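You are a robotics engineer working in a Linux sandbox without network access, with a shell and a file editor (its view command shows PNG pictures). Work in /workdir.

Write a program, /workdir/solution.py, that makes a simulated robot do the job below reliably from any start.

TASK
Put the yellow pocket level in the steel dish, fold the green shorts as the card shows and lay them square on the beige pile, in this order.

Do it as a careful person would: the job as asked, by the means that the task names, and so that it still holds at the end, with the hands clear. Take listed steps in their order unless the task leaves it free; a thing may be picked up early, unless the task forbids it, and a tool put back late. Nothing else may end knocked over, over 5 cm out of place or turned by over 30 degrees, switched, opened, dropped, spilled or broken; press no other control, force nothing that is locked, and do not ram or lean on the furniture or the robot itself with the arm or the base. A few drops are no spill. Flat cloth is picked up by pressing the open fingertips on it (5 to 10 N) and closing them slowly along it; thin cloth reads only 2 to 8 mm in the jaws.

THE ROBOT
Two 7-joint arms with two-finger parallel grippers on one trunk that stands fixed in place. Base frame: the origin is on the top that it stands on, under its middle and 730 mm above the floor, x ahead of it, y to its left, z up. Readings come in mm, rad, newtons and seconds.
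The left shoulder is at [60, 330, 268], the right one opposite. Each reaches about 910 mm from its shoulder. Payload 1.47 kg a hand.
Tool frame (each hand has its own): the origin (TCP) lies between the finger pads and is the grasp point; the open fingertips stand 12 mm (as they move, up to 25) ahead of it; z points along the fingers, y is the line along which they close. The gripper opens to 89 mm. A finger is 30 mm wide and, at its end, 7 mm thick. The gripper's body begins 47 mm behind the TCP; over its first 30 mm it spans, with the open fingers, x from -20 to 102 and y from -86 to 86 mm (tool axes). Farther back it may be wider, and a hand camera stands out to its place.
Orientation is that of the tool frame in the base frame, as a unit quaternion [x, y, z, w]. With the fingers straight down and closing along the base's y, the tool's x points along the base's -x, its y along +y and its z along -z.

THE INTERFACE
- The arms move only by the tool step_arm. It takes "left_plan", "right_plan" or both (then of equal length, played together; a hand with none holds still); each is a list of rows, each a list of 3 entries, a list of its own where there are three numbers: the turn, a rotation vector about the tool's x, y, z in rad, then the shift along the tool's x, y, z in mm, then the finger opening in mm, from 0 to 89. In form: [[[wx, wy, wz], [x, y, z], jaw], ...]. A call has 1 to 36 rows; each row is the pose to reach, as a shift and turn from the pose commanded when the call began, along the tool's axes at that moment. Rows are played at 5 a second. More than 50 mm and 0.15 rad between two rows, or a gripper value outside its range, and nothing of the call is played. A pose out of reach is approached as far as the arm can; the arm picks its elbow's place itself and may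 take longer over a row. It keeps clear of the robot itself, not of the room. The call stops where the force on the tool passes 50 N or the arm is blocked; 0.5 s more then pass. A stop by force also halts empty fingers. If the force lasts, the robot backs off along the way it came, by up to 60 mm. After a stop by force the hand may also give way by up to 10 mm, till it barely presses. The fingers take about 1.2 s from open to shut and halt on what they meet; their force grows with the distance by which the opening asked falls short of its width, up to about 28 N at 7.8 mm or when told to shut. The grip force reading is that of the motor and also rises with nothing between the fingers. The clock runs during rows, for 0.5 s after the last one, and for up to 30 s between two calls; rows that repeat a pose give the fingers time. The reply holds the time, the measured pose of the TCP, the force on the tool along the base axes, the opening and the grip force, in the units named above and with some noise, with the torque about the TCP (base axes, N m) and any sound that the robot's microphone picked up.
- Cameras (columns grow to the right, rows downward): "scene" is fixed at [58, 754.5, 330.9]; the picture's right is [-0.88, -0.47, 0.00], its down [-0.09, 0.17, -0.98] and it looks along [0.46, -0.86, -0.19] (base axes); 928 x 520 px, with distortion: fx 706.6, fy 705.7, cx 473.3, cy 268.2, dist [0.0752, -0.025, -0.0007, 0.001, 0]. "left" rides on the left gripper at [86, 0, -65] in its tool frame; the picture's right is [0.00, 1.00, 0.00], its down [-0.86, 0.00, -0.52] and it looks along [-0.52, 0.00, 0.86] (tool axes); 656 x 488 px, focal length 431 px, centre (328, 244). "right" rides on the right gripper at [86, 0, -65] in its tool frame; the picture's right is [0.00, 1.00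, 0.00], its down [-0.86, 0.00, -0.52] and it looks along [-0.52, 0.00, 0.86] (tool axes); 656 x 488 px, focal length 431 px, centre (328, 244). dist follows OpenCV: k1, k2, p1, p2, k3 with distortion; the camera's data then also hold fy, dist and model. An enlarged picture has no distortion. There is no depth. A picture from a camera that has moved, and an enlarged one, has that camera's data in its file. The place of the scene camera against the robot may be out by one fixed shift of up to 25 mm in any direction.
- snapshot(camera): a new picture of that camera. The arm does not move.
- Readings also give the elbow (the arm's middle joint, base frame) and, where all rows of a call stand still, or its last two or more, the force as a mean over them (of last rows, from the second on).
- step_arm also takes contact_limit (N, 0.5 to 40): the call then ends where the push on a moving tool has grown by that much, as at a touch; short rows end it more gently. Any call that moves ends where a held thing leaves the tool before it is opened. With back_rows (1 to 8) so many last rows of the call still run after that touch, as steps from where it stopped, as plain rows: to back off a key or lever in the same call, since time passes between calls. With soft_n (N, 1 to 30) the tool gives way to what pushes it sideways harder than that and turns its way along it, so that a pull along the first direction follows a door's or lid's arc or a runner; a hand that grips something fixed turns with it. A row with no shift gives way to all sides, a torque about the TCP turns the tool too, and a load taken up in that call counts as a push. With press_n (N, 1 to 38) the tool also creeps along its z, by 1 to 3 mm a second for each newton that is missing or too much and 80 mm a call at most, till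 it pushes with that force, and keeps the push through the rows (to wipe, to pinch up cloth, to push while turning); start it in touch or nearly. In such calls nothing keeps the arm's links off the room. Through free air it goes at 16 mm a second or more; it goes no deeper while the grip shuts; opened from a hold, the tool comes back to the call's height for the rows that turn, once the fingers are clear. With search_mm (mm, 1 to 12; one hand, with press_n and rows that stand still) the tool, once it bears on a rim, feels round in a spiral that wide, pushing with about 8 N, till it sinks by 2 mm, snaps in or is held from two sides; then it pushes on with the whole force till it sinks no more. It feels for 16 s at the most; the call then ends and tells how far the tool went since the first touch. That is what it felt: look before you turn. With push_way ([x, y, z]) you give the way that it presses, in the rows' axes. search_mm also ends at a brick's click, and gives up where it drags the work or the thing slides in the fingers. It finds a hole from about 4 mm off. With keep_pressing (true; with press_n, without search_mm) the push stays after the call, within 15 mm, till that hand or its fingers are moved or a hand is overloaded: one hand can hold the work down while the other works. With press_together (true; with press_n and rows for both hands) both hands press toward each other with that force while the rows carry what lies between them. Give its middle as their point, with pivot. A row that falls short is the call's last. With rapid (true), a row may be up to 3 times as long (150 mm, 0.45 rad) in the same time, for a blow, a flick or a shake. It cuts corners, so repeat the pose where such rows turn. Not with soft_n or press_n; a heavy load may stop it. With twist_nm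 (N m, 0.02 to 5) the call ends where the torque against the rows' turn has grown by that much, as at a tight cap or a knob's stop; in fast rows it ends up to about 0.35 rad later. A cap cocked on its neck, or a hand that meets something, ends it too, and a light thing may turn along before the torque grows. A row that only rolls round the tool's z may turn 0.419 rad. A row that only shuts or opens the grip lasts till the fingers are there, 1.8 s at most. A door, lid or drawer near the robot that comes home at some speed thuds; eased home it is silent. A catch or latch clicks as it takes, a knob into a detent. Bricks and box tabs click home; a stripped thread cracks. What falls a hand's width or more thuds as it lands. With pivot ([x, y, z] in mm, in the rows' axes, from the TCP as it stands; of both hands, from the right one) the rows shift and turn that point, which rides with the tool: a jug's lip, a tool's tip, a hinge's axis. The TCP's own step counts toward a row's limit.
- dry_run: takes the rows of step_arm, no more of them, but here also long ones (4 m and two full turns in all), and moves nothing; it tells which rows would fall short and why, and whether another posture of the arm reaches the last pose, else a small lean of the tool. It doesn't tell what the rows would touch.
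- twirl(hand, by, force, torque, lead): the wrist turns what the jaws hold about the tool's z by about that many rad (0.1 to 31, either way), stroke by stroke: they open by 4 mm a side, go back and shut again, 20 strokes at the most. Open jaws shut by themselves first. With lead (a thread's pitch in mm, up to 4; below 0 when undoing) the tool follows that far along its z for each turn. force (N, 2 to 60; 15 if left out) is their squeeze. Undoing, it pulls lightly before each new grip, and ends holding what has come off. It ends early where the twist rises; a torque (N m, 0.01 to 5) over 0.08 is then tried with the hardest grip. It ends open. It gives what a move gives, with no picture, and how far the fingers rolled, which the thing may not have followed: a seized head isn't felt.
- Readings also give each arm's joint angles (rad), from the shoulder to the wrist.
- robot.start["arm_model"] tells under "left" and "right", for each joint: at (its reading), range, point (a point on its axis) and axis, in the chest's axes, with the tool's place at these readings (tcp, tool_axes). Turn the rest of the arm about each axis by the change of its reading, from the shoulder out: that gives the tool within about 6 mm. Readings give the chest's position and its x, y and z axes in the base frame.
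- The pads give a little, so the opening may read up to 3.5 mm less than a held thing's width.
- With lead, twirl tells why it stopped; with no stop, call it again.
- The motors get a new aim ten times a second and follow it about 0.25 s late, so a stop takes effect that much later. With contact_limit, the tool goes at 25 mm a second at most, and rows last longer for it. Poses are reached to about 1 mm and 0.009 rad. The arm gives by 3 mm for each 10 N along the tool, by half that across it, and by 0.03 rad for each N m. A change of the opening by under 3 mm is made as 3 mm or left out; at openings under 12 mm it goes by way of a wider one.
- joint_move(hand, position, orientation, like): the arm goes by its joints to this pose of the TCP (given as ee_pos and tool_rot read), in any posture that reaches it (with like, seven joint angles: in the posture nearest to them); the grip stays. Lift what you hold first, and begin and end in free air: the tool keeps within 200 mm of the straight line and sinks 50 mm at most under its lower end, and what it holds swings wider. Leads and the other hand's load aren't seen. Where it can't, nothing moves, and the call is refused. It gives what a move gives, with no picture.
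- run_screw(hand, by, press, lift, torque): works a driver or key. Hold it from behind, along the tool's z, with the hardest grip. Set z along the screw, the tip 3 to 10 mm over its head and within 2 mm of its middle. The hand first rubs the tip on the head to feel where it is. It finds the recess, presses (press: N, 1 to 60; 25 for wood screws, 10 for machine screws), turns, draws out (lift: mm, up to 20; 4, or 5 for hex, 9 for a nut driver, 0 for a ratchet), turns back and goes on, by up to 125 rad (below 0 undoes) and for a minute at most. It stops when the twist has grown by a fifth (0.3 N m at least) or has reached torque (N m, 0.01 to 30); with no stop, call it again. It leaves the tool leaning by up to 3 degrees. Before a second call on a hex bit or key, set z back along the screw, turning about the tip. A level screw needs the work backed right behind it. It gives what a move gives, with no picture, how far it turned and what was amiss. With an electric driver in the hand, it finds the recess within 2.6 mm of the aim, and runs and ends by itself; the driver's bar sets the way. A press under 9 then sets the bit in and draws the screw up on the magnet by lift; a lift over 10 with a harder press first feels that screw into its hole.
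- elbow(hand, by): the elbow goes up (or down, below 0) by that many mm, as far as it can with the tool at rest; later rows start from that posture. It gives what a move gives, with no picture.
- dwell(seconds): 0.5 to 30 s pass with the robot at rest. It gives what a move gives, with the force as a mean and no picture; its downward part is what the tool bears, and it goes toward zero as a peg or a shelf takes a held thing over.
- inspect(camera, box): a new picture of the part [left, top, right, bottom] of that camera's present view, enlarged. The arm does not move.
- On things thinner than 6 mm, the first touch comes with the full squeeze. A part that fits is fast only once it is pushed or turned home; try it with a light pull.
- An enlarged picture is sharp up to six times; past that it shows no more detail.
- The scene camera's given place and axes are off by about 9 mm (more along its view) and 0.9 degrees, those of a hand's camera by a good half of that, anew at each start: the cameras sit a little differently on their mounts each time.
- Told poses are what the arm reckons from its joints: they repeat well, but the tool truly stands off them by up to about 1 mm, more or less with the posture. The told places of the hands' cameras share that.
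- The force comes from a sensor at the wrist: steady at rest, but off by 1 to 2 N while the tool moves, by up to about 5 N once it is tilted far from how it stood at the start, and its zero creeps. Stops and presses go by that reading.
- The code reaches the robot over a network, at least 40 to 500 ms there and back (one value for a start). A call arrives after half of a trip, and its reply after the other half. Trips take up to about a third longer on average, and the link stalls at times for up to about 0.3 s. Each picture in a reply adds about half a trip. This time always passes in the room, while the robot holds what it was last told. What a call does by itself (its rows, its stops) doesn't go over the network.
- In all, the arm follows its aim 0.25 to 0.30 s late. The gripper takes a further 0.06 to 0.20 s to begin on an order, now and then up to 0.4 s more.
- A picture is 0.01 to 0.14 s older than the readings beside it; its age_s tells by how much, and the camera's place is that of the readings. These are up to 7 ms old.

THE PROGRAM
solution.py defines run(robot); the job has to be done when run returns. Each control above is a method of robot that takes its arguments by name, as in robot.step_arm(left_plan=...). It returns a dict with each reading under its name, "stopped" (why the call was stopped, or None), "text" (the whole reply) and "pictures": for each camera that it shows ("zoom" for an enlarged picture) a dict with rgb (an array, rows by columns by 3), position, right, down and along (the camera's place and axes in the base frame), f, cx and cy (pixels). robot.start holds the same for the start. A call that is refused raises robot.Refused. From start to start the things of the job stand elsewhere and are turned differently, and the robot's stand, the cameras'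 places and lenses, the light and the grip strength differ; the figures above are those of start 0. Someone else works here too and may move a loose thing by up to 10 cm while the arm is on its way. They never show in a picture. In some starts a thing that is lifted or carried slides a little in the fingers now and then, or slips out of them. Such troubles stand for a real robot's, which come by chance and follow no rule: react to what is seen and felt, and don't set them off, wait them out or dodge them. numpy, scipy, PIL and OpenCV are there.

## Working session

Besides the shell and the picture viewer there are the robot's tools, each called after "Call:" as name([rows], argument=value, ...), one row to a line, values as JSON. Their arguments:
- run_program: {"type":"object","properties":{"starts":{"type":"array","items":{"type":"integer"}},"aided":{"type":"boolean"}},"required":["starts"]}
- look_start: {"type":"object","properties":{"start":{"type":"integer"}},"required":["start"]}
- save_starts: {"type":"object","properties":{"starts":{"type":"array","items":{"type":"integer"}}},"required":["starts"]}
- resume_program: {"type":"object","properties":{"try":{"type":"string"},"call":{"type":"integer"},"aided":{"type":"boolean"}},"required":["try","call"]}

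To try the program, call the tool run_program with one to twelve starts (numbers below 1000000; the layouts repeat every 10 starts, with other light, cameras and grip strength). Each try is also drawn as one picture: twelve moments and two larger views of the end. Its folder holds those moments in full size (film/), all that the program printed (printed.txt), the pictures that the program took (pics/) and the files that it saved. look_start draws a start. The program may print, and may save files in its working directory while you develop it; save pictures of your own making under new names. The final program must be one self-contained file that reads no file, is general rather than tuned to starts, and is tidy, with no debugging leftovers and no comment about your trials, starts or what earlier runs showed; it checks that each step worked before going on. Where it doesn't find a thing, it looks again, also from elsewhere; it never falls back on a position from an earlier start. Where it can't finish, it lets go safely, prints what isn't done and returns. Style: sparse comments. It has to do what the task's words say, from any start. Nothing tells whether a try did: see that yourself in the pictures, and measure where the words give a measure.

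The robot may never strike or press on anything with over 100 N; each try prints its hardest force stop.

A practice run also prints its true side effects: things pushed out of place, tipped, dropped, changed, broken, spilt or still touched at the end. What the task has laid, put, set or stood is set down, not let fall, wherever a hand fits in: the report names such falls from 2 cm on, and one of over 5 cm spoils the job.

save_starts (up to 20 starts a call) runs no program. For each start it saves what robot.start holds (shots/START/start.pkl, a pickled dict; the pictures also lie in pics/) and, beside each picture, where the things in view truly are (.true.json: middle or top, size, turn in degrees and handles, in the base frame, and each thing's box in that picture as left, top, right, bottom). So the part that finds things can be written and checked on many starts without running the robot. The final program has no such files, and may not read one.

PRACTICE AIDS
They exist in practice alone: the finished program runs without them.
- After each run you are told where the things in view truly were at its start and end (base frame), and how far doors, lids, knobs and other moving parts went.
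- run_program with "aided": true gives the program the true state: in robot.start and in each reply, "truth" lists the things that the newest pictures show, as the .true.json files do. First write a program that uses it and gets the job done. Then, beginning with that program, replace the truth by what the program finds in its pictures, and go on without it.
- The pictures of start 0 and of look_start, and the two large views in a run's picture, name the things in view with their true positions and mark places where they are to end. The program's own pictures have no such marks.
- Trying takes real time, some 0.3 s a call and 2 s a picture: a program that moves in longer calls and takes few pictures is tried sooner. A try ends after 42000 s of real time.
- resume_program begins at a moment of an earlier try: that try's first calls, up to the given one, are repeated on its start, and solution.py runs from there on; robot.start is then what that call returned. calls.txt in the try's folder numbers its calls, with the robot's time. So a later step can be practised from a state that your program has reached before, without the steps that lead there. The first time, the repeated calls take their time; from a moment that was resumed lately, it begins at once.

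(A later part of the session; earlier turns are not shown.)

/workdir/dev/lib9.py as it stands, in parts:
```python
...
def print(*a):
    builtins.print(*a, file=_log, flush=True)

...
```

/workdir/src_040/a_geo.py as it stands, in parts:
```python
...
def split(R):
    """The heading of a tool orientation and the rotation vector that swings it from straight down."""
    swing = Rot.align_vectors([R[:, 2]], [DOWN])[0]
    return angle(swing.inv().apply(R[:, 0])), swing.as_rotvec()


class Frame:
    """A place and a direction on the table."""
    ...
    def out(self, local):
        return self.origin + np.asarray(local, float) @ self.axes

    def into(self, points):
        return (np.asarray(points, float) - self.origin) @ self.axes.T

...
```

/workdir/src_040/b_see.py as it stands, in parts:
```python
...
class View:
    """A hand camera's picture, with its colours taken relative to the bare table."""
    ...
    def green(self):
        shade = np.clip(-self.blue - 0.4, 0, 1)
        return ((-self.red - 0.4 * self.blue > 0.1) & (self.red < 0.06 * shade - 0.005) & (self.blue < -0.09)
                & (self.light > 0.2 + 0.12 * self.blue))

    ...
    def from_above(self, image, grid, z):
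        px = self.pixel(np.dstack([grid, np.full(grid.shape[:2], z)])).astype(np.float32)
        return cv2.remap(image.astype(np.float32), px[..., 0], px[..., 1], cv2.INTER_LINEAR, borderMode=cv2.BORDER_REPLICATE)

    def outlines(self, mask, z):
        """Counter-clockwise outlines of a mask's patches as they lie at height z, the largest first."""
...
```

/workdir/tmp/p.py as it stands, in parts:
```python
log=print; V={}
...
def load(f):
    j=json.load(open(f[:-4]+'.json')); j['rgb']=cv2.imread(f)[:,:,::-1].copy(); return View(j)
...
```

View /workdir/tmp/a.png

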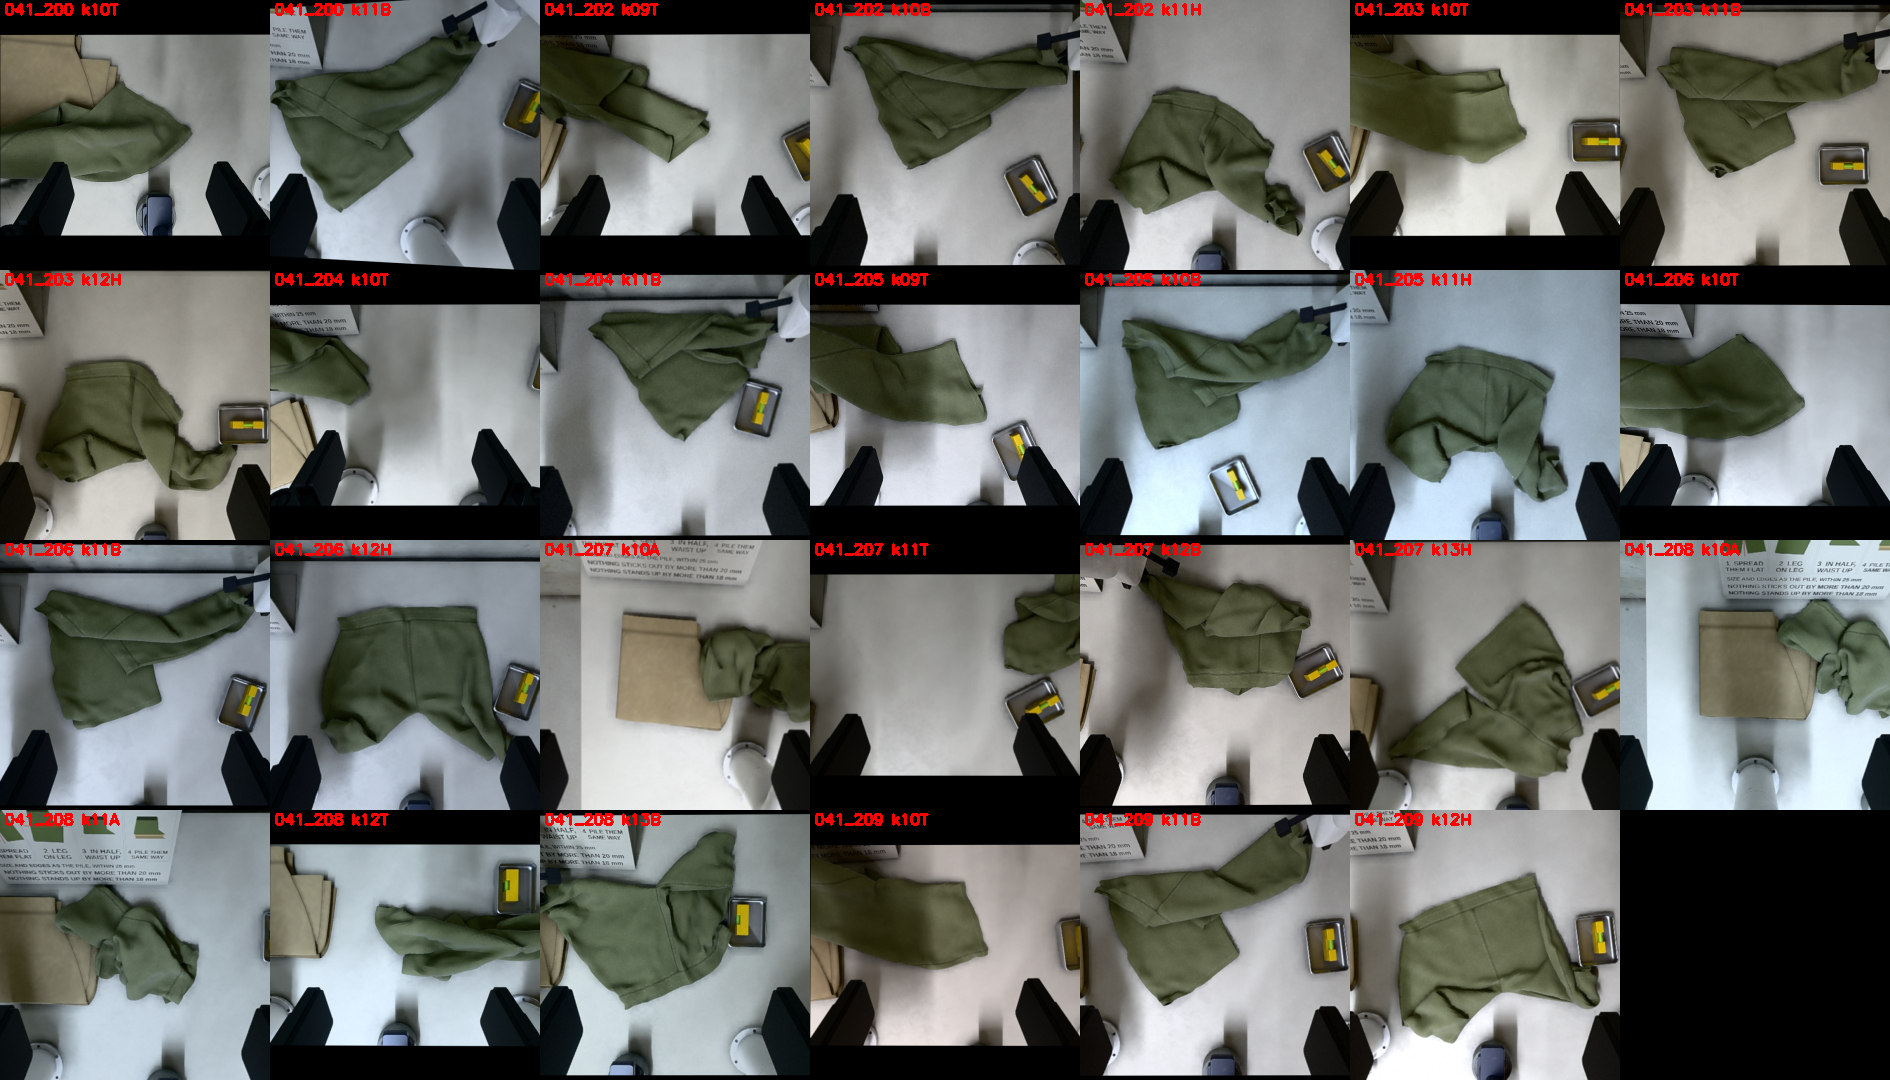

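```bash
cd /workdir; grep -v "   q\| touch \|  pat \|place \|beige" runs/041_start201/log.txt | sed -n '/k09T/,$p' | cut -c1-190; echo; grep -v "   q\| touch \|  pat \|place \|beige" runs/041_start214/log.txt | sed -n '/k04H/,/k09A/p' | cut -c1-190;  echo; grep -v "   q\| touch \|  pat \|place \|beige" runs/041_start216/log.txt | sed -n '/k09H/,/k12A/p' | cut -c1-190
```

```text
== k09T t=289.8 real=5795 area 43557
      T green work s centre=[451,-322,77] own_corners=[[551,-328,71],[543,-317,72],[379,-185,13],[459,-222,1]] top_z=295 lies_open=0.18
   corner left [ 382.4 -186.3] -> [ 374. -178.] 105
   pinched t=306.2 real=6175 | l [387, -207, 30] g6.8 F[-1.0, -2.0, 7.7] | r [496, -401, 298] g3.6 F[-0.1, 0.1, -1.9]
   carried t=310.4 real=6288 | l [295, 110, 518] g4.8 F[0.0, -0.6, -1.0] | r [295, -234, 518] g3.6 F[-0.2, 0.0, -1.4]
   carried t=311.4 real=6312 | l [295, 135, 520] g4.8 F[0.1, -0.9, -1.1] | r [296, -254, 520] g3.6 F[-0.2, 0.5, -1.5]
   carried t=312.4 real=6336 | l [295, 154, 520] g5.2 F[0.0, -3.3, -1.0] | r [295, -274, 519] g3.6 F[0.0, 2.7, -1.9]
      T green work s centre=[296,-76,380] own_corners=[[294,-330,289],[344,-219,282],[296,176,499],[270,68,208]] top_z=525 lies_open=0.17
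   carried t=313.9 real=6375 | l [206, 154, 501] g5.2 F[-0.1, -3.1, -1.1] | r [206, -275, 500] g3.6 F[-0.1, 2.4, -1.6]
   carried t=317.9 real=6576 | l [588, 161, 76] g5.2 F[0.1, -3.8, -0.1] | r [590, -276, 75] g3.6 F[-0.6, 3.3, -0.1]
== k10B t=325.3 real=6766 area 92671
      T green work s centre=[563,-70,18] own_corners=[[562,-339,2],[590,-200,1],[589,185,53],[463,70,2]] top_z=79 lies_open=0.38
   carried t=336.6 real=7066 | l [378, 531, 306] g4.8 F[-0.1, -0.7, -1.3]
== k11T t=339.8 real=7153 area 75131
      T green work s centre=[341,380,80] own_corners=[[288,86,8],[403,286,3],[385,552,284],[358,480,1]] top_z=310 lies_open=0.31
   corner right [279.7  83.9] -> [275.3  80. ] 97
   pinched t=350.3 real=7439 | l [378, 531, 306] g4.8 F[-0.4, -0.6, -1.3] | r [291, 107, 27] g4.4 F[0.2, 2.4, 6.8]
   carried t=354.6 real=7572 | l [280, 225, 522] g4.8 F[0.0, -1.0, -1.1] | r [278, -254, 518] g4.0 F[-0.6, 0.7, -1.0]
      T green work s centre=[279,7,380] own_corners=[[279,-261,500],[338,-85,234],[281,247,500],[289,76,233]] top_z=526 lies_open=0.23
   carried t=356.1 real=7624 | l [190, 210, 500] g4.8 F[0.3, -0.7, -1.3] | r [190, -240, 499] g4.0 F[0.5, 0.0, -0.8]
   carried t=360.1 real=7745 | l [574, 234, 74] g4.8 F[-0.1, -0.4, 0.1] | r [575, -260, 75] g4.0 F[-0.5, -0.5, -0.1]
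== k12B t=366.8 real=7923 area 82659
      T green work s centre=[535,8,20] own_corners=[[576,-268,57],[581,-85,2],[574,267,6],[503,79,1]] top_z=75 lies_open=0.34
   carried t=378.6 real=8207 | r [495, -402, 301] g4.0 F[-0.7, 0.2, -0.9]
== k13T t=381.8 real=8278 area 99870
      T green work s centre=[351,-176,55] own_corners=[[499,-408,283],[262,-13,2],[156,-30,6],[338,-204,1]] top_z=302 lies_open=0.38
   corner left [238.7  32.2] -> [230.9  36.3] 174
   pinched t=394.1 real=8635 | l [246, 10, 29] g5.2 F[-0.5, -0.5, 8.5] | r [495, -402, 301] g4.0 F[-0.7, 0.3, -0.9]
   carried t=397.8 real=8801 | l [295, 179, 517] g4.0 F[0.2, -0.5, -1.7] | r [295, -299, 521] g4.0 F[-0.5, 0.0, -0.5]
      T green work s centre=[294,-3,363] own_corners=[[296,-307,503],[295,144,476],[301,222,393],[274,-24,172]] top_z=521 lies_open=0.25
   carried t=399.4 real=8844 | l [206, 165, 500] g4.0 F[0.1, -0.8, -1.5] | r [205, -286, 499] g4.0 F[-0.6, 0.0, -0.9]
   carried t=403.4 real=8948 | l [590, 183, 74] g4.0 F[-0.1, 0.0, 0.2] | r [590, -306, 75] g4.0 F[-0.4, 0.0, 0.2]
== k14B t=410.1 real=9095 area 100055
      T green work s centre=[537,-6,21] own_corners=[[629,-336,1],[588,148,37],[548,189,1],[433,-18,1]] top_z=85 lies_open=0.42
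END enough

== k04H t=152.4 real=3285 area 116202
      T green work s centre=[245,106,13] own_corners=[[271,278,12],[124,-89,12],[431,-50,11],[380,191,38]] top_z=77 lies_open=0.48
   corner right [432.5 -58.8] -> [432.1 -57.6] 90
   corner left [396.4 240.5] -> [404.7 230.5] 154
   pinched t=173.0 real=3676 | l [382, 209, 33] g6.7 F[-0.6, -1.0, 8.2] | r [408, -33, 27] g6.4 F[-1.8, 0.7, 7.3]
   carried t=177.0 real=3812 | l [331, 62, 557] g6.4 F[0.3, -0.3, -1.2] | r [299, -173, 556] g4.8 F[-0.1, 0.3, -1.3]
   carried t=178.0 real=3842 | l [330, 66, 560] g6.4 F[0.0, -0.9, -1.1] | r [296, -176, 561] g4.8 F[0.0, 0.5, -1.1]
   carried t=179.1 real=3873 | l [329, 71, 561] g6.4 F[-0.6, -4.4, -0.8] | r [294, -180, 560] g4.8 F[0.6, 4.4, -1.4]
      T green work s centre=[304,-47,338] own_corners=[[277,4,96],[221,-257,114],[294,-199,545],[321,47,564]] top_z=568 lies_open=0.1
   carried t=181.4 real=3941 | l [122, 100, 506] g6.4 F[-0.3, -4.2, -1.2] | r [87, -152, 506] g4.8 F[0.7, 4.0, -1.3]
   carried t=185.7 real=4092 | l [575, 36, 35] g6.4 F[-1.3, -4.1, 2.8] | r [539, -215, 34] g4.8 F[-0.1, 3.7, 0.4]
== k05C t=195.7 real=4216 area 175112
      T green work s centre=[365,-56,8] own_corners=[[128,29,15],[113,-274,15],[561,-231,9],[581,5,37]] top_z=42 lies_open=0.71
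spread (592,-92,-7.5) area 175112 widths [231.8 168.5 258.5 173.3] hems [-478.   42. -450.    4.]
   stroked t=204.0 real=4338 | l [151, -43, 29] g20.0 F[2.3, -1.3, 5.4]
   hems [-480.   42. -476.   30.]
   pinched t=220.8 real=4611 | l [150, 1, 29] g4.0 F[0.5, 1.3, 8.7] | r [568, -90, 29] g6.7 F[-0.4, -0.7, 7.8]
   carried t=223.9 real=4703 | l [143, 94, 375] g4.0 F[4.3, -0.6, -2.2] | r [573, 31, 315] g5.1 F[-4.1, 0.4, -0.6]
      T green work s centre=[342,67,229] own_corners=[[123,95,377],[100,91,108],[549,10,166],[536,106,127]] top_z=377 lies_open=0.16
   carried t=226.1 real=4765 | l [117, -105, 334] g4.0 F[5.5, -0.8, -2.9] | r [548, -167, 262] g5.1 F[-5.2, 0.6, 0.1]
   carried t=229.5 real=4870 | l [164, 239, 40] g4.0 F[6.4, -1.5, 2.3] | r [595, 181, 37] g5.1 F[-6.0, -0.5, 1.9]
   pile miss 1.3
   track askew -2.0 pushed 15 lengths [ 57.  132.6] pulls [ 85.  140.7]
   track askew -1.0 pushed 15 lengths [  8.1 159.4] pulls [ 70.4 143.3]
   track askew 0.2 pushed 20 lengths [  0.  136.7] pulls [157.3 133.8]
   track askew -0.5 pushed 28 lengths [85.8 52.8] pulls [135.   96.6]
   track askew -0.1 pushed 25 lengths [108.4  98.7] pulls [ 93.9 140.5]
   track askew -0.8 pushed 23 lengths [ 93.2 138.1] pulls [ 84.9 151.1]
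== k06D t=247.6 real=5002 area 103912
      T green work s centre=[361,134,12] own_corners=[[144,285,14],[115,12,12],[569,67,41],[546,113,1]] top_z=50 lies_open=0.43
leg on leg (605,202,-6.5) length 470 width 232 area 103912 [-160.3   -0.9 -208.     0.  -231.9   -1.2 -255.1   22.4]
TROUBLE the legs don't lie on each other
== k07A t=249.7 real=5009 area 104036
      T green work s centre=[361,134,12] own_corners=[[144,285,14],[115,12,12],[569,67,41],[546,113,1]] top_z=50 lies_open=0.43
   corner left [612.3 190.8] -> [609.  202.1] 91
   pinched t=262.1 real=5204 | l [588, 182, 35] g8.0 F[-2.7, 0.3, 8.0]
   carried t=271.2 real=5427 | l [411, 573, 296] g6.4 F[0.1, -0.2, -1.4]
== k08T t=274.9 real=5520 area 50817
      T green work s centre=[365,462,93] own_corners=[[293,251,2],[253,259,12],[477,546,224],[453,600,114]] top_z=301 lies_open=0.23
TROUBLE the corner is no longer there
   carried t=290.6 real=5876 | l [357, 60, 76] g6.4 F[0.5, -0.1, 0.5]
== k09A t=298.4 real=5943 area 65916

== k09H t=296.8 real=5850 area 155308
      T green work s centre=[337,32,11] own_corners=[[236,-165,43],[233,245,23],[559,198,23],[532,-138,23]] top_z=86 lies_open=0.65
   corner right [ 539.7 -148.9] -> [ 535.3 -153.2] 98
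   corner left [563.8 202.3] -> [562.3 195.5] 15
   pinched t=317.9 real=6188 | l [547, 169, 30] g7.5 F[-0.3, -1.8, 7.6] | r [517, -131, 27] g6.4 F[0.5, 0.5, 7.9]
   carried t=322.3 real=6288 | l [340, 172, 555] g4.0 F[-0.1, -0.3, -1.4] | r [341, -117, 556] g4.8 F[0.1, 0.1, -1.3]
   carried t=323.4 real=6309 | l [340, 181, 560] g4.0 F[0.1, -0.8, -1.4] | r [340, -120, 560] g4.8 F[0.1, 0.4, -1.8]
   carried t=324.5 real=6331 | l [341, 186, 560] g4.0 F[0.3, -3.5, -1.7] | r [340, -126, 560] g4.8 F[0.1, 3.0, -1.2]
      T green work s centre=[328,31,331] own_corners=[[274,-202,112],[283,253,91],[352,209,557],[341,-135,546]] top_z=569 lies_open=0.12
   carried t=327.0 real=6397 | l [130, 187, 506] g4.0 F[0.2, -4.4, -1.4] | r [130, -126, 506] g4.8 F[-0.3, 3.6, -1.3]
   carried t=331.3 real=6604 | l [588, 189, 36] g4.4 F[-0.6, -3.5, 1.9] | r [587, -125, 34] g4.8 F[-0.6, 3.5, 0.0]
== k10C t=341.4 real=6682 area 205388
      T green work s centre=[390,34,8] own_corners=[[181,-217,1],[158,282,2],[620,215,17],[607,-135,12]] top_z=42 lies_open=0.85
spread (619,37,-2.8) area 205388 widths [275.3 235.5 302.  257.9] hems [-456.   12. -428.  -66.]
   stroked t=355.5 real=6813 | r [194, 22, 28] g20.4 F[1.6, -1.9, 4.5]
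   hems [-462.   12. -462.   -8.]
   pinched t=380.2 real=7101 | l [183, 59, 30] g5.6 F[1.3, 0.1, 8.2] | r [594, 39, 28] g8.8 F[-0.3, -0.4, 7.6]
   carried t=384.2 real=7194 | l [150, 91, 377] g5.2 F[1.4, -0.1, -2.1] | r [568, 32, 313] g8.5 F[-0.9, -0.4, -0.6]
      T green work s centre=[307,69,199] own_corners=[[77,85,124],[75,133,134],[502,42,109],[510,32,141]] top_z=373 lies_open=0.18
   carried t=386.6 real=7247 | l [121, -107, 334] g5.2 F[1.4, -0.2, -2.2] | r [540, -167, 264] g8.5 F[-1.2, 0.0, -0.7]
   carried t=390.2 real=7332 | l [170, 241, 38] g5.2 F[0.4, -1.4, 1.4] | r [588, 178, 35] g8.5 F[-0.3, -1.2, 0.0]
   pile miss 2.4
   track askew 0.5 pushed 0 lengths [  0.  206.4] pulls [162.2 118.7]
   track askew -1.0 pushed 0 lengths [  0. 245.] pulls [159.7 121.9]
   track askew 2.3 pushed 0 lengths [  0.  224.2] pulls [ 98.7 130.1]
   track askew 0.6 pushed 16 lengths [ 94.  153.9] pulls [117.8 111.5]
   track askew -0.7 pushed 18 lengths [ 49.3 251.8] pulls [103.9 123.9]
   track askew 0.3 pushed 17 lengths [ 66.8 205.2] pulls [113.6 110.3]
== k11D t=407.6 real=7434 area 113658
      T green work s centre=[320,96,11] own_corners=[[86,21,23],[64,46,2],[520,4,5],[532,22,7]] top_z=39 lies_open=0.47
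leg on leg (582,203,-3.8) length 500 width 239 area 113658 [-192.2   -4.3 -249.6    1.8 -238.9    2.9 -234.7   42.5]
TROUBLE the legs don't lie on each other
== k12A t=409.8 real=7440 area 114062
```

```bash
cd /workdir; for s in 207 208; do grep -v "   q\| touch \|  pat \|place \|beige" runs/041_start$s/log.txt | sed -n '/k09A/,/k11/p' | cut -c1-190; echo; done; grep -v "   q\| touch \|  pat \|place \|beige" runs/041_start216/log.txt | sed -n '/k01A/,/k03A/p' | cut -c1-190; python3 tmp/fm.py 039; cat tmp/p.py; cat tmp/t5.py
```

```text
== k09A t=321.2 real=5896 area 78462
      T green work s centre=[295,529,42] own_corners=[[374,375,38],[343,418,34],[428,476,47],[424,487,33]] top_z=67 lies_open=0.3
   nipped 15 t=332.6 real=6028 | l [420, 492, 72] g7.9 F[-0.9, 0.3, 0.1]
      T green work s centre=[358,445,219] own_corners=[[386,382,17],[327,417,75],[357,426,521],[252,386,218]] top_z=544 lies_open=0.13
   !! stopped in row 12 (left hand): the held thing left the tool; the commanded pose is now the measured one
   carried t=339.4 real=6191 | l [303, 216, 587] g0.0 F[-0.1, -0.1, -0.2]
TROUBLE the cloth slipped out of the fingers
== k10A t=345.9 real=6227 area 61309
      T green work s centre=[303,264,31] own_corners=[[374,375,5],[285,256,1],[228,93,12],[247,158,8]] top_z=95 lies_open=0.26
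   corner right [429.9 332.4] -> [428.4 334. ] 137
   pinched t=364.4 real=6632 | r [404, 346, 33] g7.9 F[-0.8, -1.0, 8.7]
   carried t=374.5 real=6843 | r [572, -362, 299] g2.9 F[-0.4, 0.1, -1.8]
== k11T t=377.3 real=6911 area 41070

== k09A t=332.9 real=6856 area 83836
      T green work s centre=[349,336,42] own_corners=[[431,192,46],[393,193,33],[498,298,34],[489,331,37]] top_z=65 lies_open=0.31
   nipped 15 t=343.9 real=6966 | l [500, 356, 72] g0.0 F[0.0, -0.2, 0.1]
   nipped 10 t=350.4 real=7171 | l [500, 356, 66] g0.0 F[0.0, -0.1, -0.1]
   nipped 5 t=357.0 real=7397 | l [501, 356, 62] g0.0 F[-0.2, 0.1, 1.5]
   nipped 0 t=368.1 real=7827 | l [502, 356, 62] g6.3 F[-3.1, -0.3, 9.8]
      T green work s centre=[434,304,225] own_corners=[[453,207,39],[365,261,47],[471,287,480],[498,363,257]] top_z=541 lies_open=0.14
   !! stopped in row 13 (left hand): the held thing left the tool; the commanded pose is now the measured one
   carried t=375.7 real=8017 | l [358, 26, 593] g0.0 F[-0.4, -0.2, -0.6]
TROUBLE the cloth slipped out of the fingers
== k10A t=381.0 real=8049 area 61234
      T green work s centre=[368,68,29] own_corners=[[441,190,32],[298,94,1],[226,-35,24],[338,-85,14]] top_z=87 lies_open=0.26
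TROUBLE the corner is no longer there
== k11A t=389.4 real=8074 area 64723

== k01A t=61.1 real=191 area 58533
      T green work s centre=[302,158,27] own_corners=[[271,183,1],[240,81,1],[432,109,2],[342,224,1]] top_z=97 lies_open=0.24
   corner right [459.5 106.1] -> [457.6 109.5] 116
   pinched t=76.9 real=510 | r [432, 126, 30] g4.4 F[0.0, 0.2, 7.2]
   carried t=84.6 real=749 | r [544, -347, 299] g3.6 F[0.0, 0.2, -1.2]
== k02T t=87.3 real=824 area 76756
      T green work s centre=[486,-224,75] own_corners=[[352,-50,1],[423,-211,4],[575,-384,240],[617,-250,24]] top_z=296 lies_open=0.3
   corner left [341.   -7.6] -> [329.5  -6.2] 136
   !! stopped in row 4 (left hand): the held thing left the tool; the commanded pose is now the measured one
   pinched t=96.0 real=1065 | l [352, -25, 29] g30.0 F[0.1, -0.3, 3.0] | r [544, -346, 298] g3.6 F[-0.1, 0.3, -1.2]
   carried t=100.2 real=1186 | l [288, 269, 520] g0.0 F[0.3, 0.0, -0.3] | r [220, -186, 517] g3.6 F[0.0, -0.2, -2.6]
TROUBLE the cloth slipped out of the fingers
   carried t=109.5 real=1420 | r [369, 155, 74] g3.6 F[-0.3, -0.1, -0.4]
== k03A t=117.7 real=1492 area 73621
180 left edge +1.7° y+6 | waist +2.1° x258 | fold +0.8° x-11 | box [ -12.9 -302.5] [270.4   8.4] minrect [282.2 309.3] 1.4
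181 left edge -9.1° y-13 | waist -5.4° x262 | fold -6.1° x-5 | box [ -20.4 -322.2] [267.8   3.4] minrect [268.6 306.1] -8.5
182 left edge -2.8° y-9 | waist -6.6° x265 | fold -4.8° x-7 | box [ -13.8 -287.4] [271.1  -3.6] minrect [270.3 285.2] -5.0
183 left edge +17.7° y+34 | waist -13.2° x282 | fold -7.2° x-1 | box [ -10.8 -277.8] [298.3  61.5] minrect [281.5 362.4] -8.8
184 left edge -5.0° y-13 | waist -1.8° x263 | fold -7.8° x-2 | box [ -18.5 -328.3] [265.    5.8] minrect [269.3 322.1] -6.7
185 left edge -9.6° y-20 | waist -8.1° x264 | fold -7.2° x-9 | box [ -22.5 -318.2] [272.   2.] minrect [269.9 301.3] -9.3
186 left edge -0.6° y-8 | waist +0.9° x270 | fold -4.6° x8 | box [   0.1 -326.8] [271.9  -4.4] minrect [270.  321.1] -0.7
187 left edge -1.2° y-5 | waist -2.6° x258 | fold -1.0° x-6 | box [ -10.1 -286.6] [263.8   3.6] minrect [271.  287.5] -1.8
189 left edge -4.2° y-10 | waist -6.7° x253 | fold -6.4° x-17 | box [ -26.5 -308.8] [259.7   3.1] minrect [267.  305.7] -6.2
194 left edge -14.7° y-23 | waist -2.8° x244 | fold -12.8° x-28 | box [ -50.8 -324.3] [254.8   3.2] minrect [264.2 310.4] -12.9
196 left edge +1.7° y-5 | waist +0.8° x267 | fold +4.2° x8 | box [  -1.4 -285. ] [269.2   3.9] minrect [267.5 283.1] 2.0
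log=print; V={}
import sys,json,glob,time
exec(open('/workdir/src/a_geo.py').read()); exec(open('/workdir/src/b_see.py').read()); exec(open('/workdir/src/c_cloth.py').read())
np.set_printoptions(precision=1,suppress=True,linewidth=200)
def load(f):
    j=json.load(open(f[:-4]+'.json')); j['rgb']=cv2.imread(f)[:,:,::-1].copy(); return View(j)
def survey(k):
    return [load(f) for f in sorted(glob.glob(f'/workdir/runs/010_start{20+k}/pics/0*t.png')) if '000_' not in f]
def truth(k):
    T={}
    for t in json.load(open(f'/workdir/runs/010_start{20+k}/truth.json')):
        for e in t or []:
            if 'centre' in e or e['name'] not in T: T.setdefault(e['name'],e); T[e['name']]=e if 'centre' in e else T[e['name']]
    return T
def rect(view, centre, theta, half, mm, z=8.0):
    s = np.arange(half, -half, -mm)
    U, V = np.meshgrid(s, s, indexing="ij")
    P = np.array(centre[:2]) + U[..., None] * way(theta) + V[..., None] * way(theta + 90)
    px = view.pixel(np.dstack([P, np.full_like(U, z)])).astype(np.float32)
    return cv2.remap(view.rgb, px[..., 0], px[..., 1], cv2.INTER_LINEAR)[:,:,::-1].copy()
def fs(f): return 'None' if f is None else '(%.0f,%.0f,%.1f)'%(*f.origin,f.yaw)
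exec(open('/workdir/tmp/p.py').read())
src=open('/workdir/src/c_cloth.py').read()
old=find_waist
ns=dict(globals()); exec(src.replace('295 < norm(chord) < 380','275 < norm(chord) < 405'),ns); new=ns['find_waist']
out=[]; n=0; k=0
for f in sorted(glob.glob('/workdir/runs/03[1-9]_start*/k*[ABHC].png')):
    im=cv2.imread(f); m=im.shape[0]
    v=View(dict(rgb=im[:,:,::-1],right=[0,-1,0],down=[-1,0,0],along=[0,0,-1],position=np.array([0,0,1100.]),f=1000,cx=m/2,cy=m/2))
    o=shorts_in(v,0)
    if o is None: continue
    a=next(filter(None,(old(o,d) for d in (0,-35,35,180))),None); b=next(filter(None,(new(o,d) for d in (0,-35,35,180))),None)
    n+=1; k+=a is not None
    if (a is None)!=(b is None) or a and norm(a[0].point-b[0].point)+norm(a[1].point-b[1].point)>5:
        for w,col in ((a,(255,0,0)),(b,(0,0,255))):
            if w: cv2.line(im,*[tuple(v.pixel([*c.point,0]).round().astype(int).tolist()) for c in w],col,4)
        cv2.putText(im,f[14:].replace('_start',' ')+' %.0f'%norm(b[0].point-b[1].point),(5,40),0,1.1,(0,0,255),3); out.append(cv2.resize(im,(320,320)))
print(n,k,len(out))
while len(out)%6: out.append(out[0]*0)
cv2.imwrite('/workdir/tmp/a.png',np.vstack([np.hstack(out[i:i+6]) for i in range(0,len(out),6)]))
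```

```bash
cd /workdir; cat > tmp/t7.py <<'EOF'
exec(open('/workdir/tmp/p.py').read())
import re
tiles=[]
for d in sorted(glob.glob('/workdir/runs/041_start*'))+sorted(glob.glob('/workdir/runs/039_start*')):
    L=open(d+'/log.txt').read()
    tr=re.findall(r'^track .* \((\S+?),(\S+?),(\S+?)\)$',L,re.M)
    if not tr: continue
    pile=Frame([float(tr[0][0]),float(tr[0][1])],float(tr[0][2]))
    sh=re.search(r'calibrate left \[(.*?)\]',L); sh=np.array(sh.group(1).split(),float) if sh else np.zeros(2)
    fs_=[f for f in sorted(glob.glob(d+'/pics/*_left.png')) if abs(json.load(open(f[:-4]+'.json'))['position'][2]-558)<7]
    f=fs_[0]; j=json.load(open(f[:-4]+'.json')); j['rgb']=cv2.imread(f)[:,:,::-1].copy(); v=View(j,sh)
    g=v.green(); mb,ml,mr=np.median(v.blue[g]),np.median(v.light[g]),np.median(v.red[g])
    strict=g&((v.light>0.62*ml)&(v.blue<0.5*mb)|(v.red<0.6*mr)&(v.blue<0.7*mb))
    o0=pile.into(v.outlines(g,44)[0]); o1=pile.into(v.outlines(strict,44)[0])
    print(d[-12:],'blue %.2f light %.2f red %.2f'%(mb,ml,mr),np.r_[o0.min(0),o0.max(0)],np.r_[o1.min(0),o1.max(0)]-np.r_[o0.min(0),o0.max(0)])
    if d.endswith(('208','200','204','206')):
        G=pile.out(np.dstack(np.meshgrid(np.arange(330,-70,-1.),np.arange(50,-350,-1.),indexing='ij')))
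        im=np.clip(np.dstack([v.from_above(v.rgb[...,k],G,44) for k in (2,1,0)])*1.5,0,255).astype(np.uint8)
        for o,c in((o0,(0,0,255)),(o1,(255,0,0))): cv2.polylines(im,[np.int32(np.c_[50-o[:,1],330-o[:,0]])],True,c,1)
        a=[np.clip(v.from_above(x,G,44)*s,0,255).astype(np.uint8) for x,s in((-v.blue,400),(-v.red,1000),(v.light,500))]
        tiles.append(np.hstack([im]+[cv2.cvtColor(x,cv2.COLOR_GRAY2BGR) for x in a]))
cv2.imwrite('/workdir/tmp/a.png',np.vstack(tiles[1:]))
EOF
python3 tmp/t7.py; grep -H -E "^spread|^leg on leg" runs/03[6-9]_*/log.txt runs/041*/log.txt | sed 's/runs.//;s/.log.txt//;s/  */ /g' | cut -c1-150
```

```text
041_start200 blue -0.28 light 0.39 red -0.08 [ -14.3 -294.4  260.7    4.3] [ 0.4  0.  -2.3 -0.7]
041_start202 blue -0.28 light 0.47 red -0.06 [ -21.9 -278.1  249.    -2. ] [ 0.1 -0.  -1.   0. ]
041_start203 blue -0.30 light 0.45 red -0.05 [ -23.  -285.9  252.8    5.4] [-0.1 -0.1 -0.1  0.1]
041_start204 blue -0.25 light 0.47 red -0.06 [ -26.  -314.1  251.2    0.1] [ 0.2 -0.1 -0.1 -0.1]
041_start205 blue -0.25 light 0.47 red -0.06 [ -27.  -277.5  242.5    6.6] [-0.1 -0.   0.3  0.1]
041_start206 blue -0.25 light 0.46 red -0.07 [ -11.8 -318.9  266.5    4.6] [1.1 0.2 0.2 0.1]
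041_start207 blue -0.29 light 0.46 red -0.05 [ -13.5 -290.2  257.7    4.7] [-0.  -0.  -0.7  0. ]
041_start208 blue -0.42 light 0.27 red -0.11 [ -12.9 -309.8  281.1   11.6] [ 1.2  2.2 -2.4 -1.1]
041_start209 blue -0.30 light 0.52 red -0.05 [ -21.7 -309.3  252.3    2.5] [ 0.1 -0.2 -0.  -0.1]
039_start180 blue -0.26 light 0.43 red -0.07 [ -12.5 -303.2  265.4    8.8] [-0.1 -0.   0.1 -0. ]
039_start181 blue -0.27 light 0.54 red -0.05 [ -15.4 -323.3  267.6    3.2] [-0.1  1.2 -0.   0.1]
039_start182 blue -0.25 light 0.46 red -0.06 [ -12.8 -288.1  271.4   -1.4] [-0.1  0.1 -0.2 -0.5]
039_start183 blue -0.26 light 0.44 red -0.08 [ -10.8 -277.8  298.3   61.5] [ 0.7 -0.  -0.  -1.1]
039_start184 blue -0.27 light 0.51 red -0.07 [ -18.5 -328.3  265.     5.8] [-0.   0.4 -0.8 -0.8]
039_start185 blue -0.30 light 0.45 red -0.06 [ -22.5 -318.5  271.7    3. ] [ 0.5 -0.3  0.1  0.1]
039_start186 blue -0.29 light 0.46 red -0.06 [   1.8 -327.6  270.7   -4.3] [ 0.   0.  -0.1 -0.3]
039_start187 blue -0.26 light 0.47 red -0.05 [  -9.4 -286.8  262.7    5.7] [-0.  -0.1 -0.2  0. ]
039_start189 blue -0.28 light 0.48 red -0.05 [ -26.1 -308.5  260.5    2.4] [ 0.2 -0.1  0.   0.1]
039_start194 blue -0.30 light 0.46 red -0.05 [ -50.8 -324.3  254.8    3.2] [-0.1 -0.  -0.2 -0.2]
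039_start196 blue -0.24 light 0.57 red -0.05 [   1.  -285.4  269.     2.7] [0. 0. 0. 0.]
036_start160:spread (517,-336,-38.2) area 170457 widths [211.8 185.9 219.3 196.7] hems [-444. 56. -452. -22.]
036_start160:leg on leg (639,-221,-48.4) length 491 width 271 area 118414 [-184.3 1.4 -245.8 1. -271.3 -3.9 -288.1 -15.1]
036_start161:spread (585,73,10.1) area 195259 widths [238.3 235.4 249.3 241. ] hems [-452. 42. -448. -8.]
036_start161:leg on leg (605,172,-11.9) length 474 width 260 area 111857 [-188.6 0.9 -239.9 -0.7 -259.7 1. -264. -5.3]
036_start162:spread (565,-59,-8.9) area 186395 widths [272.1 192.7 293.9 211.5] hems [-428. 32. -418. -40.]
036_start162:leg on leg (635,-220,-50.9) length 491 width 271 area 117861 [-184. 1.7 -242.7 -0.5 -270.9 -2. -290.8 -8.5]
036_start163:spread (577,25,1.1) area 182826 widths [248.4 199.1 260.7 211.6] hems [-426. 58. -432. -12.]
036_start163:leg on leg (606,186,-6.0) length 483 width 253 area 109845 [-196.9 -4.2 -236.4 2.1 -252.6 0.2 -252.2 2. ]
036_start165:spread (568,-49,-8.6) area 188480 widths [244.2 205.7 267. 213.1] hems [-452. 34. -438. -20.]
036_start165:leg on leg (613,187,-10.1) length 493 width 269 area 118532 [-187.3 2.6 -237.7 0.4 -268.5 -1. -289.4 -7.4]
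036_start166:spread (610,42,3.3) area 212237 widths [240.1 280.7 264.8 303.5] hems [-440. 66. -444. 4.]
036_start166:leg on leg (611,178,-10.5) length 475 width 269 area 113195 [-189.9 -1.6 -240.1 0.7 -269.1 -2.2 -282.9 -13.8]
036_start167:spread (619,53,-1.1) area 218215 widths [261.9 257.7 288.5 283.3] hems [-462. 28. -454. -40.]
036_start167:leg on leg (620,180,-4.0) length 511 width 279 area 130067 [-206.6 1.2 -278.6 0.2 -279.3 0.3 -282.9 18.1]
036_start168:spread (537,-303,-35.7) area 183864 widths [236.8 235.6 256.1 223.6] hems [-438. 42. -438. -12.]
036_start168:leg on leg (622,-218,-50.7) length 478 width 261 area 108307 [-178.9 1.5 -230.3 -0.2 -260.7 -0.6 -280.3 -22.6]
036_start169:spread (581,-89,-5.7) area 207735 widths [231.5 274.3 255. 302.6] hems [-438. 58. -442. -10.]
036_start169:leg on leg (634,-213,-48.8) length 492 width 268 area 119417 [-184. 1.1 -237.2 -0.7 -268.3 1.8 -281.5 -1.2]
036_start175:spread (579,-45,-5.7) area 196213 widths [232.5 239.1 250.6 234.9] hems [-436. 80. -444. 18.]
036_start175:leg on leg (611,180,-8.9) length 477 width 268 area 117363 [-195. 1.7 -239.5 -0.6 -267.6 -0.8 -281.9 0.7]
036_start176:spread (613,39,0.6) area 214076 widths [244.2 276.3 267.7 306.5] hems [-442. 62. -444. -8.]
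036_start176:leg on leg (611,168,-12.0) length 484 width 268 area 113651 [-184.3 1.6 -236. -1.4 -268.2 2. -280.2 -3.1]
037_start161:spread (585,64,8.0) area 195723 widths [234.9 234.7 242.8 242.6] hems [-455. 35. -450. -35.]
037_start161:leg on leg (630,195,-8.0) length 500 width 254 area 117899 [-190.8 0. -225.1 0. -254.4 0. -263.3 0. ]
037_start164:spread (585,-93,-8.0) area 195723 widths [234.9 234.7 242.8 242.6] hems [-455. 35. -450. -35.]
037_start164:leg on leg (630,195,-8.0) length 500 width 254 area 117899 [-190.8 0. -225.1 0. -254.4 0. -263.3 0. ]
037_start165:spread (570,-48,-8.0) area 195723 widths [234.9 234.7 242.8 242.6] hems [-455. 35. -450. -35.]
037_start165:leg on leg (630,180,-8.0) length 500 width 254 area 117899 [-190.8 0. -225.1 0. -254.4 -0. -263.3 -0. ]
037_start168:spread (551,-298,-32.0) area 195723 widths [234.9 234.7 242.8 242.6] hems [-455. 35. -450. -35.]
037_start168:leg on leg (637,-217,-48.0) length 500 width 254 area 117899 [-190.8 0. -225.1 0. -254.4 0. -263.3 0. ]
039_start180:spread (538,-290,-32.1) area 172052 widths [238.5 196.1 239.3 200. ] hems [-438. 56. -432. -20.]
039_start180:leg on leg (617,-209,-52.0) length 486 width 280 area 123151 [-197.1 0.1 -255.9 0.1 -279.9 0.1 -303. -10.2]
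039_start181:spread (618,23,1.5) area 214444 widths [256.2 259.1 280.7 282.8] hems [-458. 34. -452. -30.]
039_start181:leg on leg (611,191,-12.1) length 473 width 271 area 115974 [-190.9 0.6 -247.2 0.1 -271.1 -2. -287.3 -12.6]
039_start182:spread (584,-41,-6.6) area 216085 widths [249.3 262.1 270.5 287.4] hems [-448. 28. -442. -26.]
039_start182:leg on leg (624,114,-19.8) length 482 width 268 area 115970 [-184.6 1.5 -243.1 -0.2 -268.2 -0.6 -284.7 -8.1]
039_start183:spread (577,16,3.1) area 218843 widths [254.2 273.9 270.7 300.1] hems [-444. 56. -446. -10.]
039_start183:leg on leg (614,192,-12.6) length 482 width 271 area 115011 [-188.9 0.8 -242.2 -0.3 -271.3 -0.7 -281.2 -6.3]
039_start184:spread (586,-97,-8.3) area 204725 widths [220.4 276.1 237.4 301.7] hems [-450. 48. -444. -38.]
039_start184:leg on leg (619,192,-12.3) length 485 width 273 area 119168 [-188.3 0.8 -248.3 -0.3 -272.9 0.7 -286.2 -3.5]
039_start185:spread (574,-41,-4.4) area 212086 widths [239.5 282.9 246.9 305.5] hems [-440. 76. -442. -6.]
039_start185:leg on leg (612,181,-10.8) length 479 width 265 area 114041 [-192.4 1.5 -245. -0.2 -265.5 0.2 -273.2 -8.7]
039_start186:spread (608,27,0.4) area 205587 widths [253.1 262. 275.7 287. ] hems [-438. 44. -436. -16.]
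039_start186:leg on leg (612,186,-12.8) length 465 width 280 area 117984 [-197.1 0.2 -247.8 0.3 -280.5 -0.2 -297.1 -0.7]
039_start187:spread (636,47,-4.2) area 222629 widths [257.1 260.6 290.3 276.4] hems [-460. 26. -458. -32.]
039_start187:leg on leg (615,195,-11.3) length 482 width 264 area 117942 [-187.6 2.5 -240.4 -0.9 -264.1 2. -287.2 -9. ]
039_start189:spread (609,-75,-3.5) area 218995 widths [246.1 266.2 262.9 284.7] hems [-464. 44. -450. -10.]
039_start189:leg on leg (635,118,-19.9) length 487 width 275 area 122771 [-181.4 -0. -250.4 0.1 -275.5 2.3 -297.6 -12.8]
039_start194:spread (591,-88,-7.9) area 216968 widths [256.6 264.5 273.4 290. ] hems [-448. 48. -442. -16.]
039_start194:leg on leg (616,190,-12.9) length 480 width 272 area 120851 [-197.8 0.8 -250.5 -0. -271.8 0.6 -289.7 -7. ]
039_start196:spread (612,44,1.9) area 183049 widths [230.9 212.4 249.9 225.1] hems [-418. 74. -430. 14.]
039_start196:leg on leg (605,191,-11.1) length 469 width 257 area 108663 [-185.9 0.9 -237. -1.2 -256.8 -0.8 -269.6 -8.8]
041_start200:spread (493,-357,-45.2) area 202568 widths [236.2 257. 224.7 291.5] hems [-422. 54. -434. -8.]
041_start200:leg on leg (626,-208,-51.2) length 478 width 264 area 112647 [-184.1 -1.4 -245.9 -1.4 -263.9 -2.3 -271. -2.7]
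041_start201:spread (571,84,15.1) area 196606 widths [243.5 229.9 264.6 241.5] hems [-426. 52. -454. -12.]
041_start202:spread (587,-55,-7.1) area 211971 widths [247.3 268.9 267.9 284.1] hems [-436. 64. -442. -8.]
041_start202:leg on leg (626,119,-17.6) length 478 width 269 area 116257 [-190. -2.6 -246.9 -0.1 -269.3 -1.5 -278.8 -4.8]
041_start203:spread (597,16,1.1) area 218790 widths [244.6 278.3 264.3 297.9] hems [-456. 56. -454. -6.]
041_start203:leg on leg (616,194,-10.7) length 486 width 269 area 117797 [-186.5 -1.6 -240.9 0.8 -269.1 -3.4 -287.4 -5.6]
041_start204:spread (618,6,2.1) area 193891 widths [259.4 205.5 270.6 216.7] hems [-446. 40. -440. -18.]
041_start204:leg on leg (612,206,-7.3) length 496 width 256 area 115045 [-196. -1.6 -238.7 2.2 -255.8 -2.1 -263.6 12.4]
041_start205:spread (586,-31,-6.9) area 207773 widths [248.8 262.4 268.6 289.2] hems [-444. 50. -440. -32.]
041_start205:leg on leg (605,181,-7.9) length 463 width 259 area 110258 [-188.7 0.5 -239.4 0.5 -259.4 -2.3 -271.1 -3.6]
041_start206:spread (611,34,1.7) area 209151 widths [248.9 267.6 268.5 293.9] hems [-432. 56. -442. -10.]
041_start206:leg on leg (610,193,-11.3) length 471 width 271 area 114918 [-188.8 0.6 -243. 0.5 -271. -2.6 -288. -2.7]
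041_start207:spread (566,81,10.9) area 220164 widths [263.1 261.6 295.7 289.6] hems [-442. 40. -458. -32.]
041_start207:leg on leg (610,204,-9.6) length 489 width 273 area 121562 [-197.7 0.3 -251.6 0. -273.1 -0.5 -288.1 -3.1]
041_start208:spread (539,-290,-31.4) area 203398 widths [239. 262. 232.3 282.5] hems [-440. 54. -436. 4.]
041_start208:leg on leg (629,-210,-51.8) length 475 width 272 area 117430 [-195.6 -1.4 -253.1 0.4 -271.5 -3.3 -289.2 -10.5]
041_start209:spread (581,-98,-7.3) area 218686 widths [255.9 265.3 267.6 299.7] hems [-448. 48. -442. -10.]
041_start209:leg on leg (630,116,-20.6) length 478 width 278 area 122050 [-197.2 -1.6 -253.5 1.7 -277.8 -6.2 -300.8 -10.8]
041_start214:spread (592,-92,-7.5) area 175112 widths [231.8 168.5 258.5 173.3] hems [-478. 42. -450. 4.]
041_start214:leg on leg (605,202,-6.5) length 470 width 232 area 103912 [-160.3 -0.9 -208. 0. -231.9 -1.2 -255.1 22.4]
041_start216:spread (604,-9,-5.5) area 97041 widths [141.6 196.7 0. 0. ] hems None
041_start216:spread (622,60,6.5) area 111636 widths [196.2 189.9 82.4 114.1] hems None
041_start216:spread (619,37,-2.8) area 205388 widths [275.3 235.5 302. 257.9] hems [-456. 12. -428. -66.]
041_start216:leg on leg (582,203,-3.8) length 500 width 239 area 113658 [-192.2 -4.3 -249.6 1.8 -238.9 2.9 -234.7 42.5]
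```

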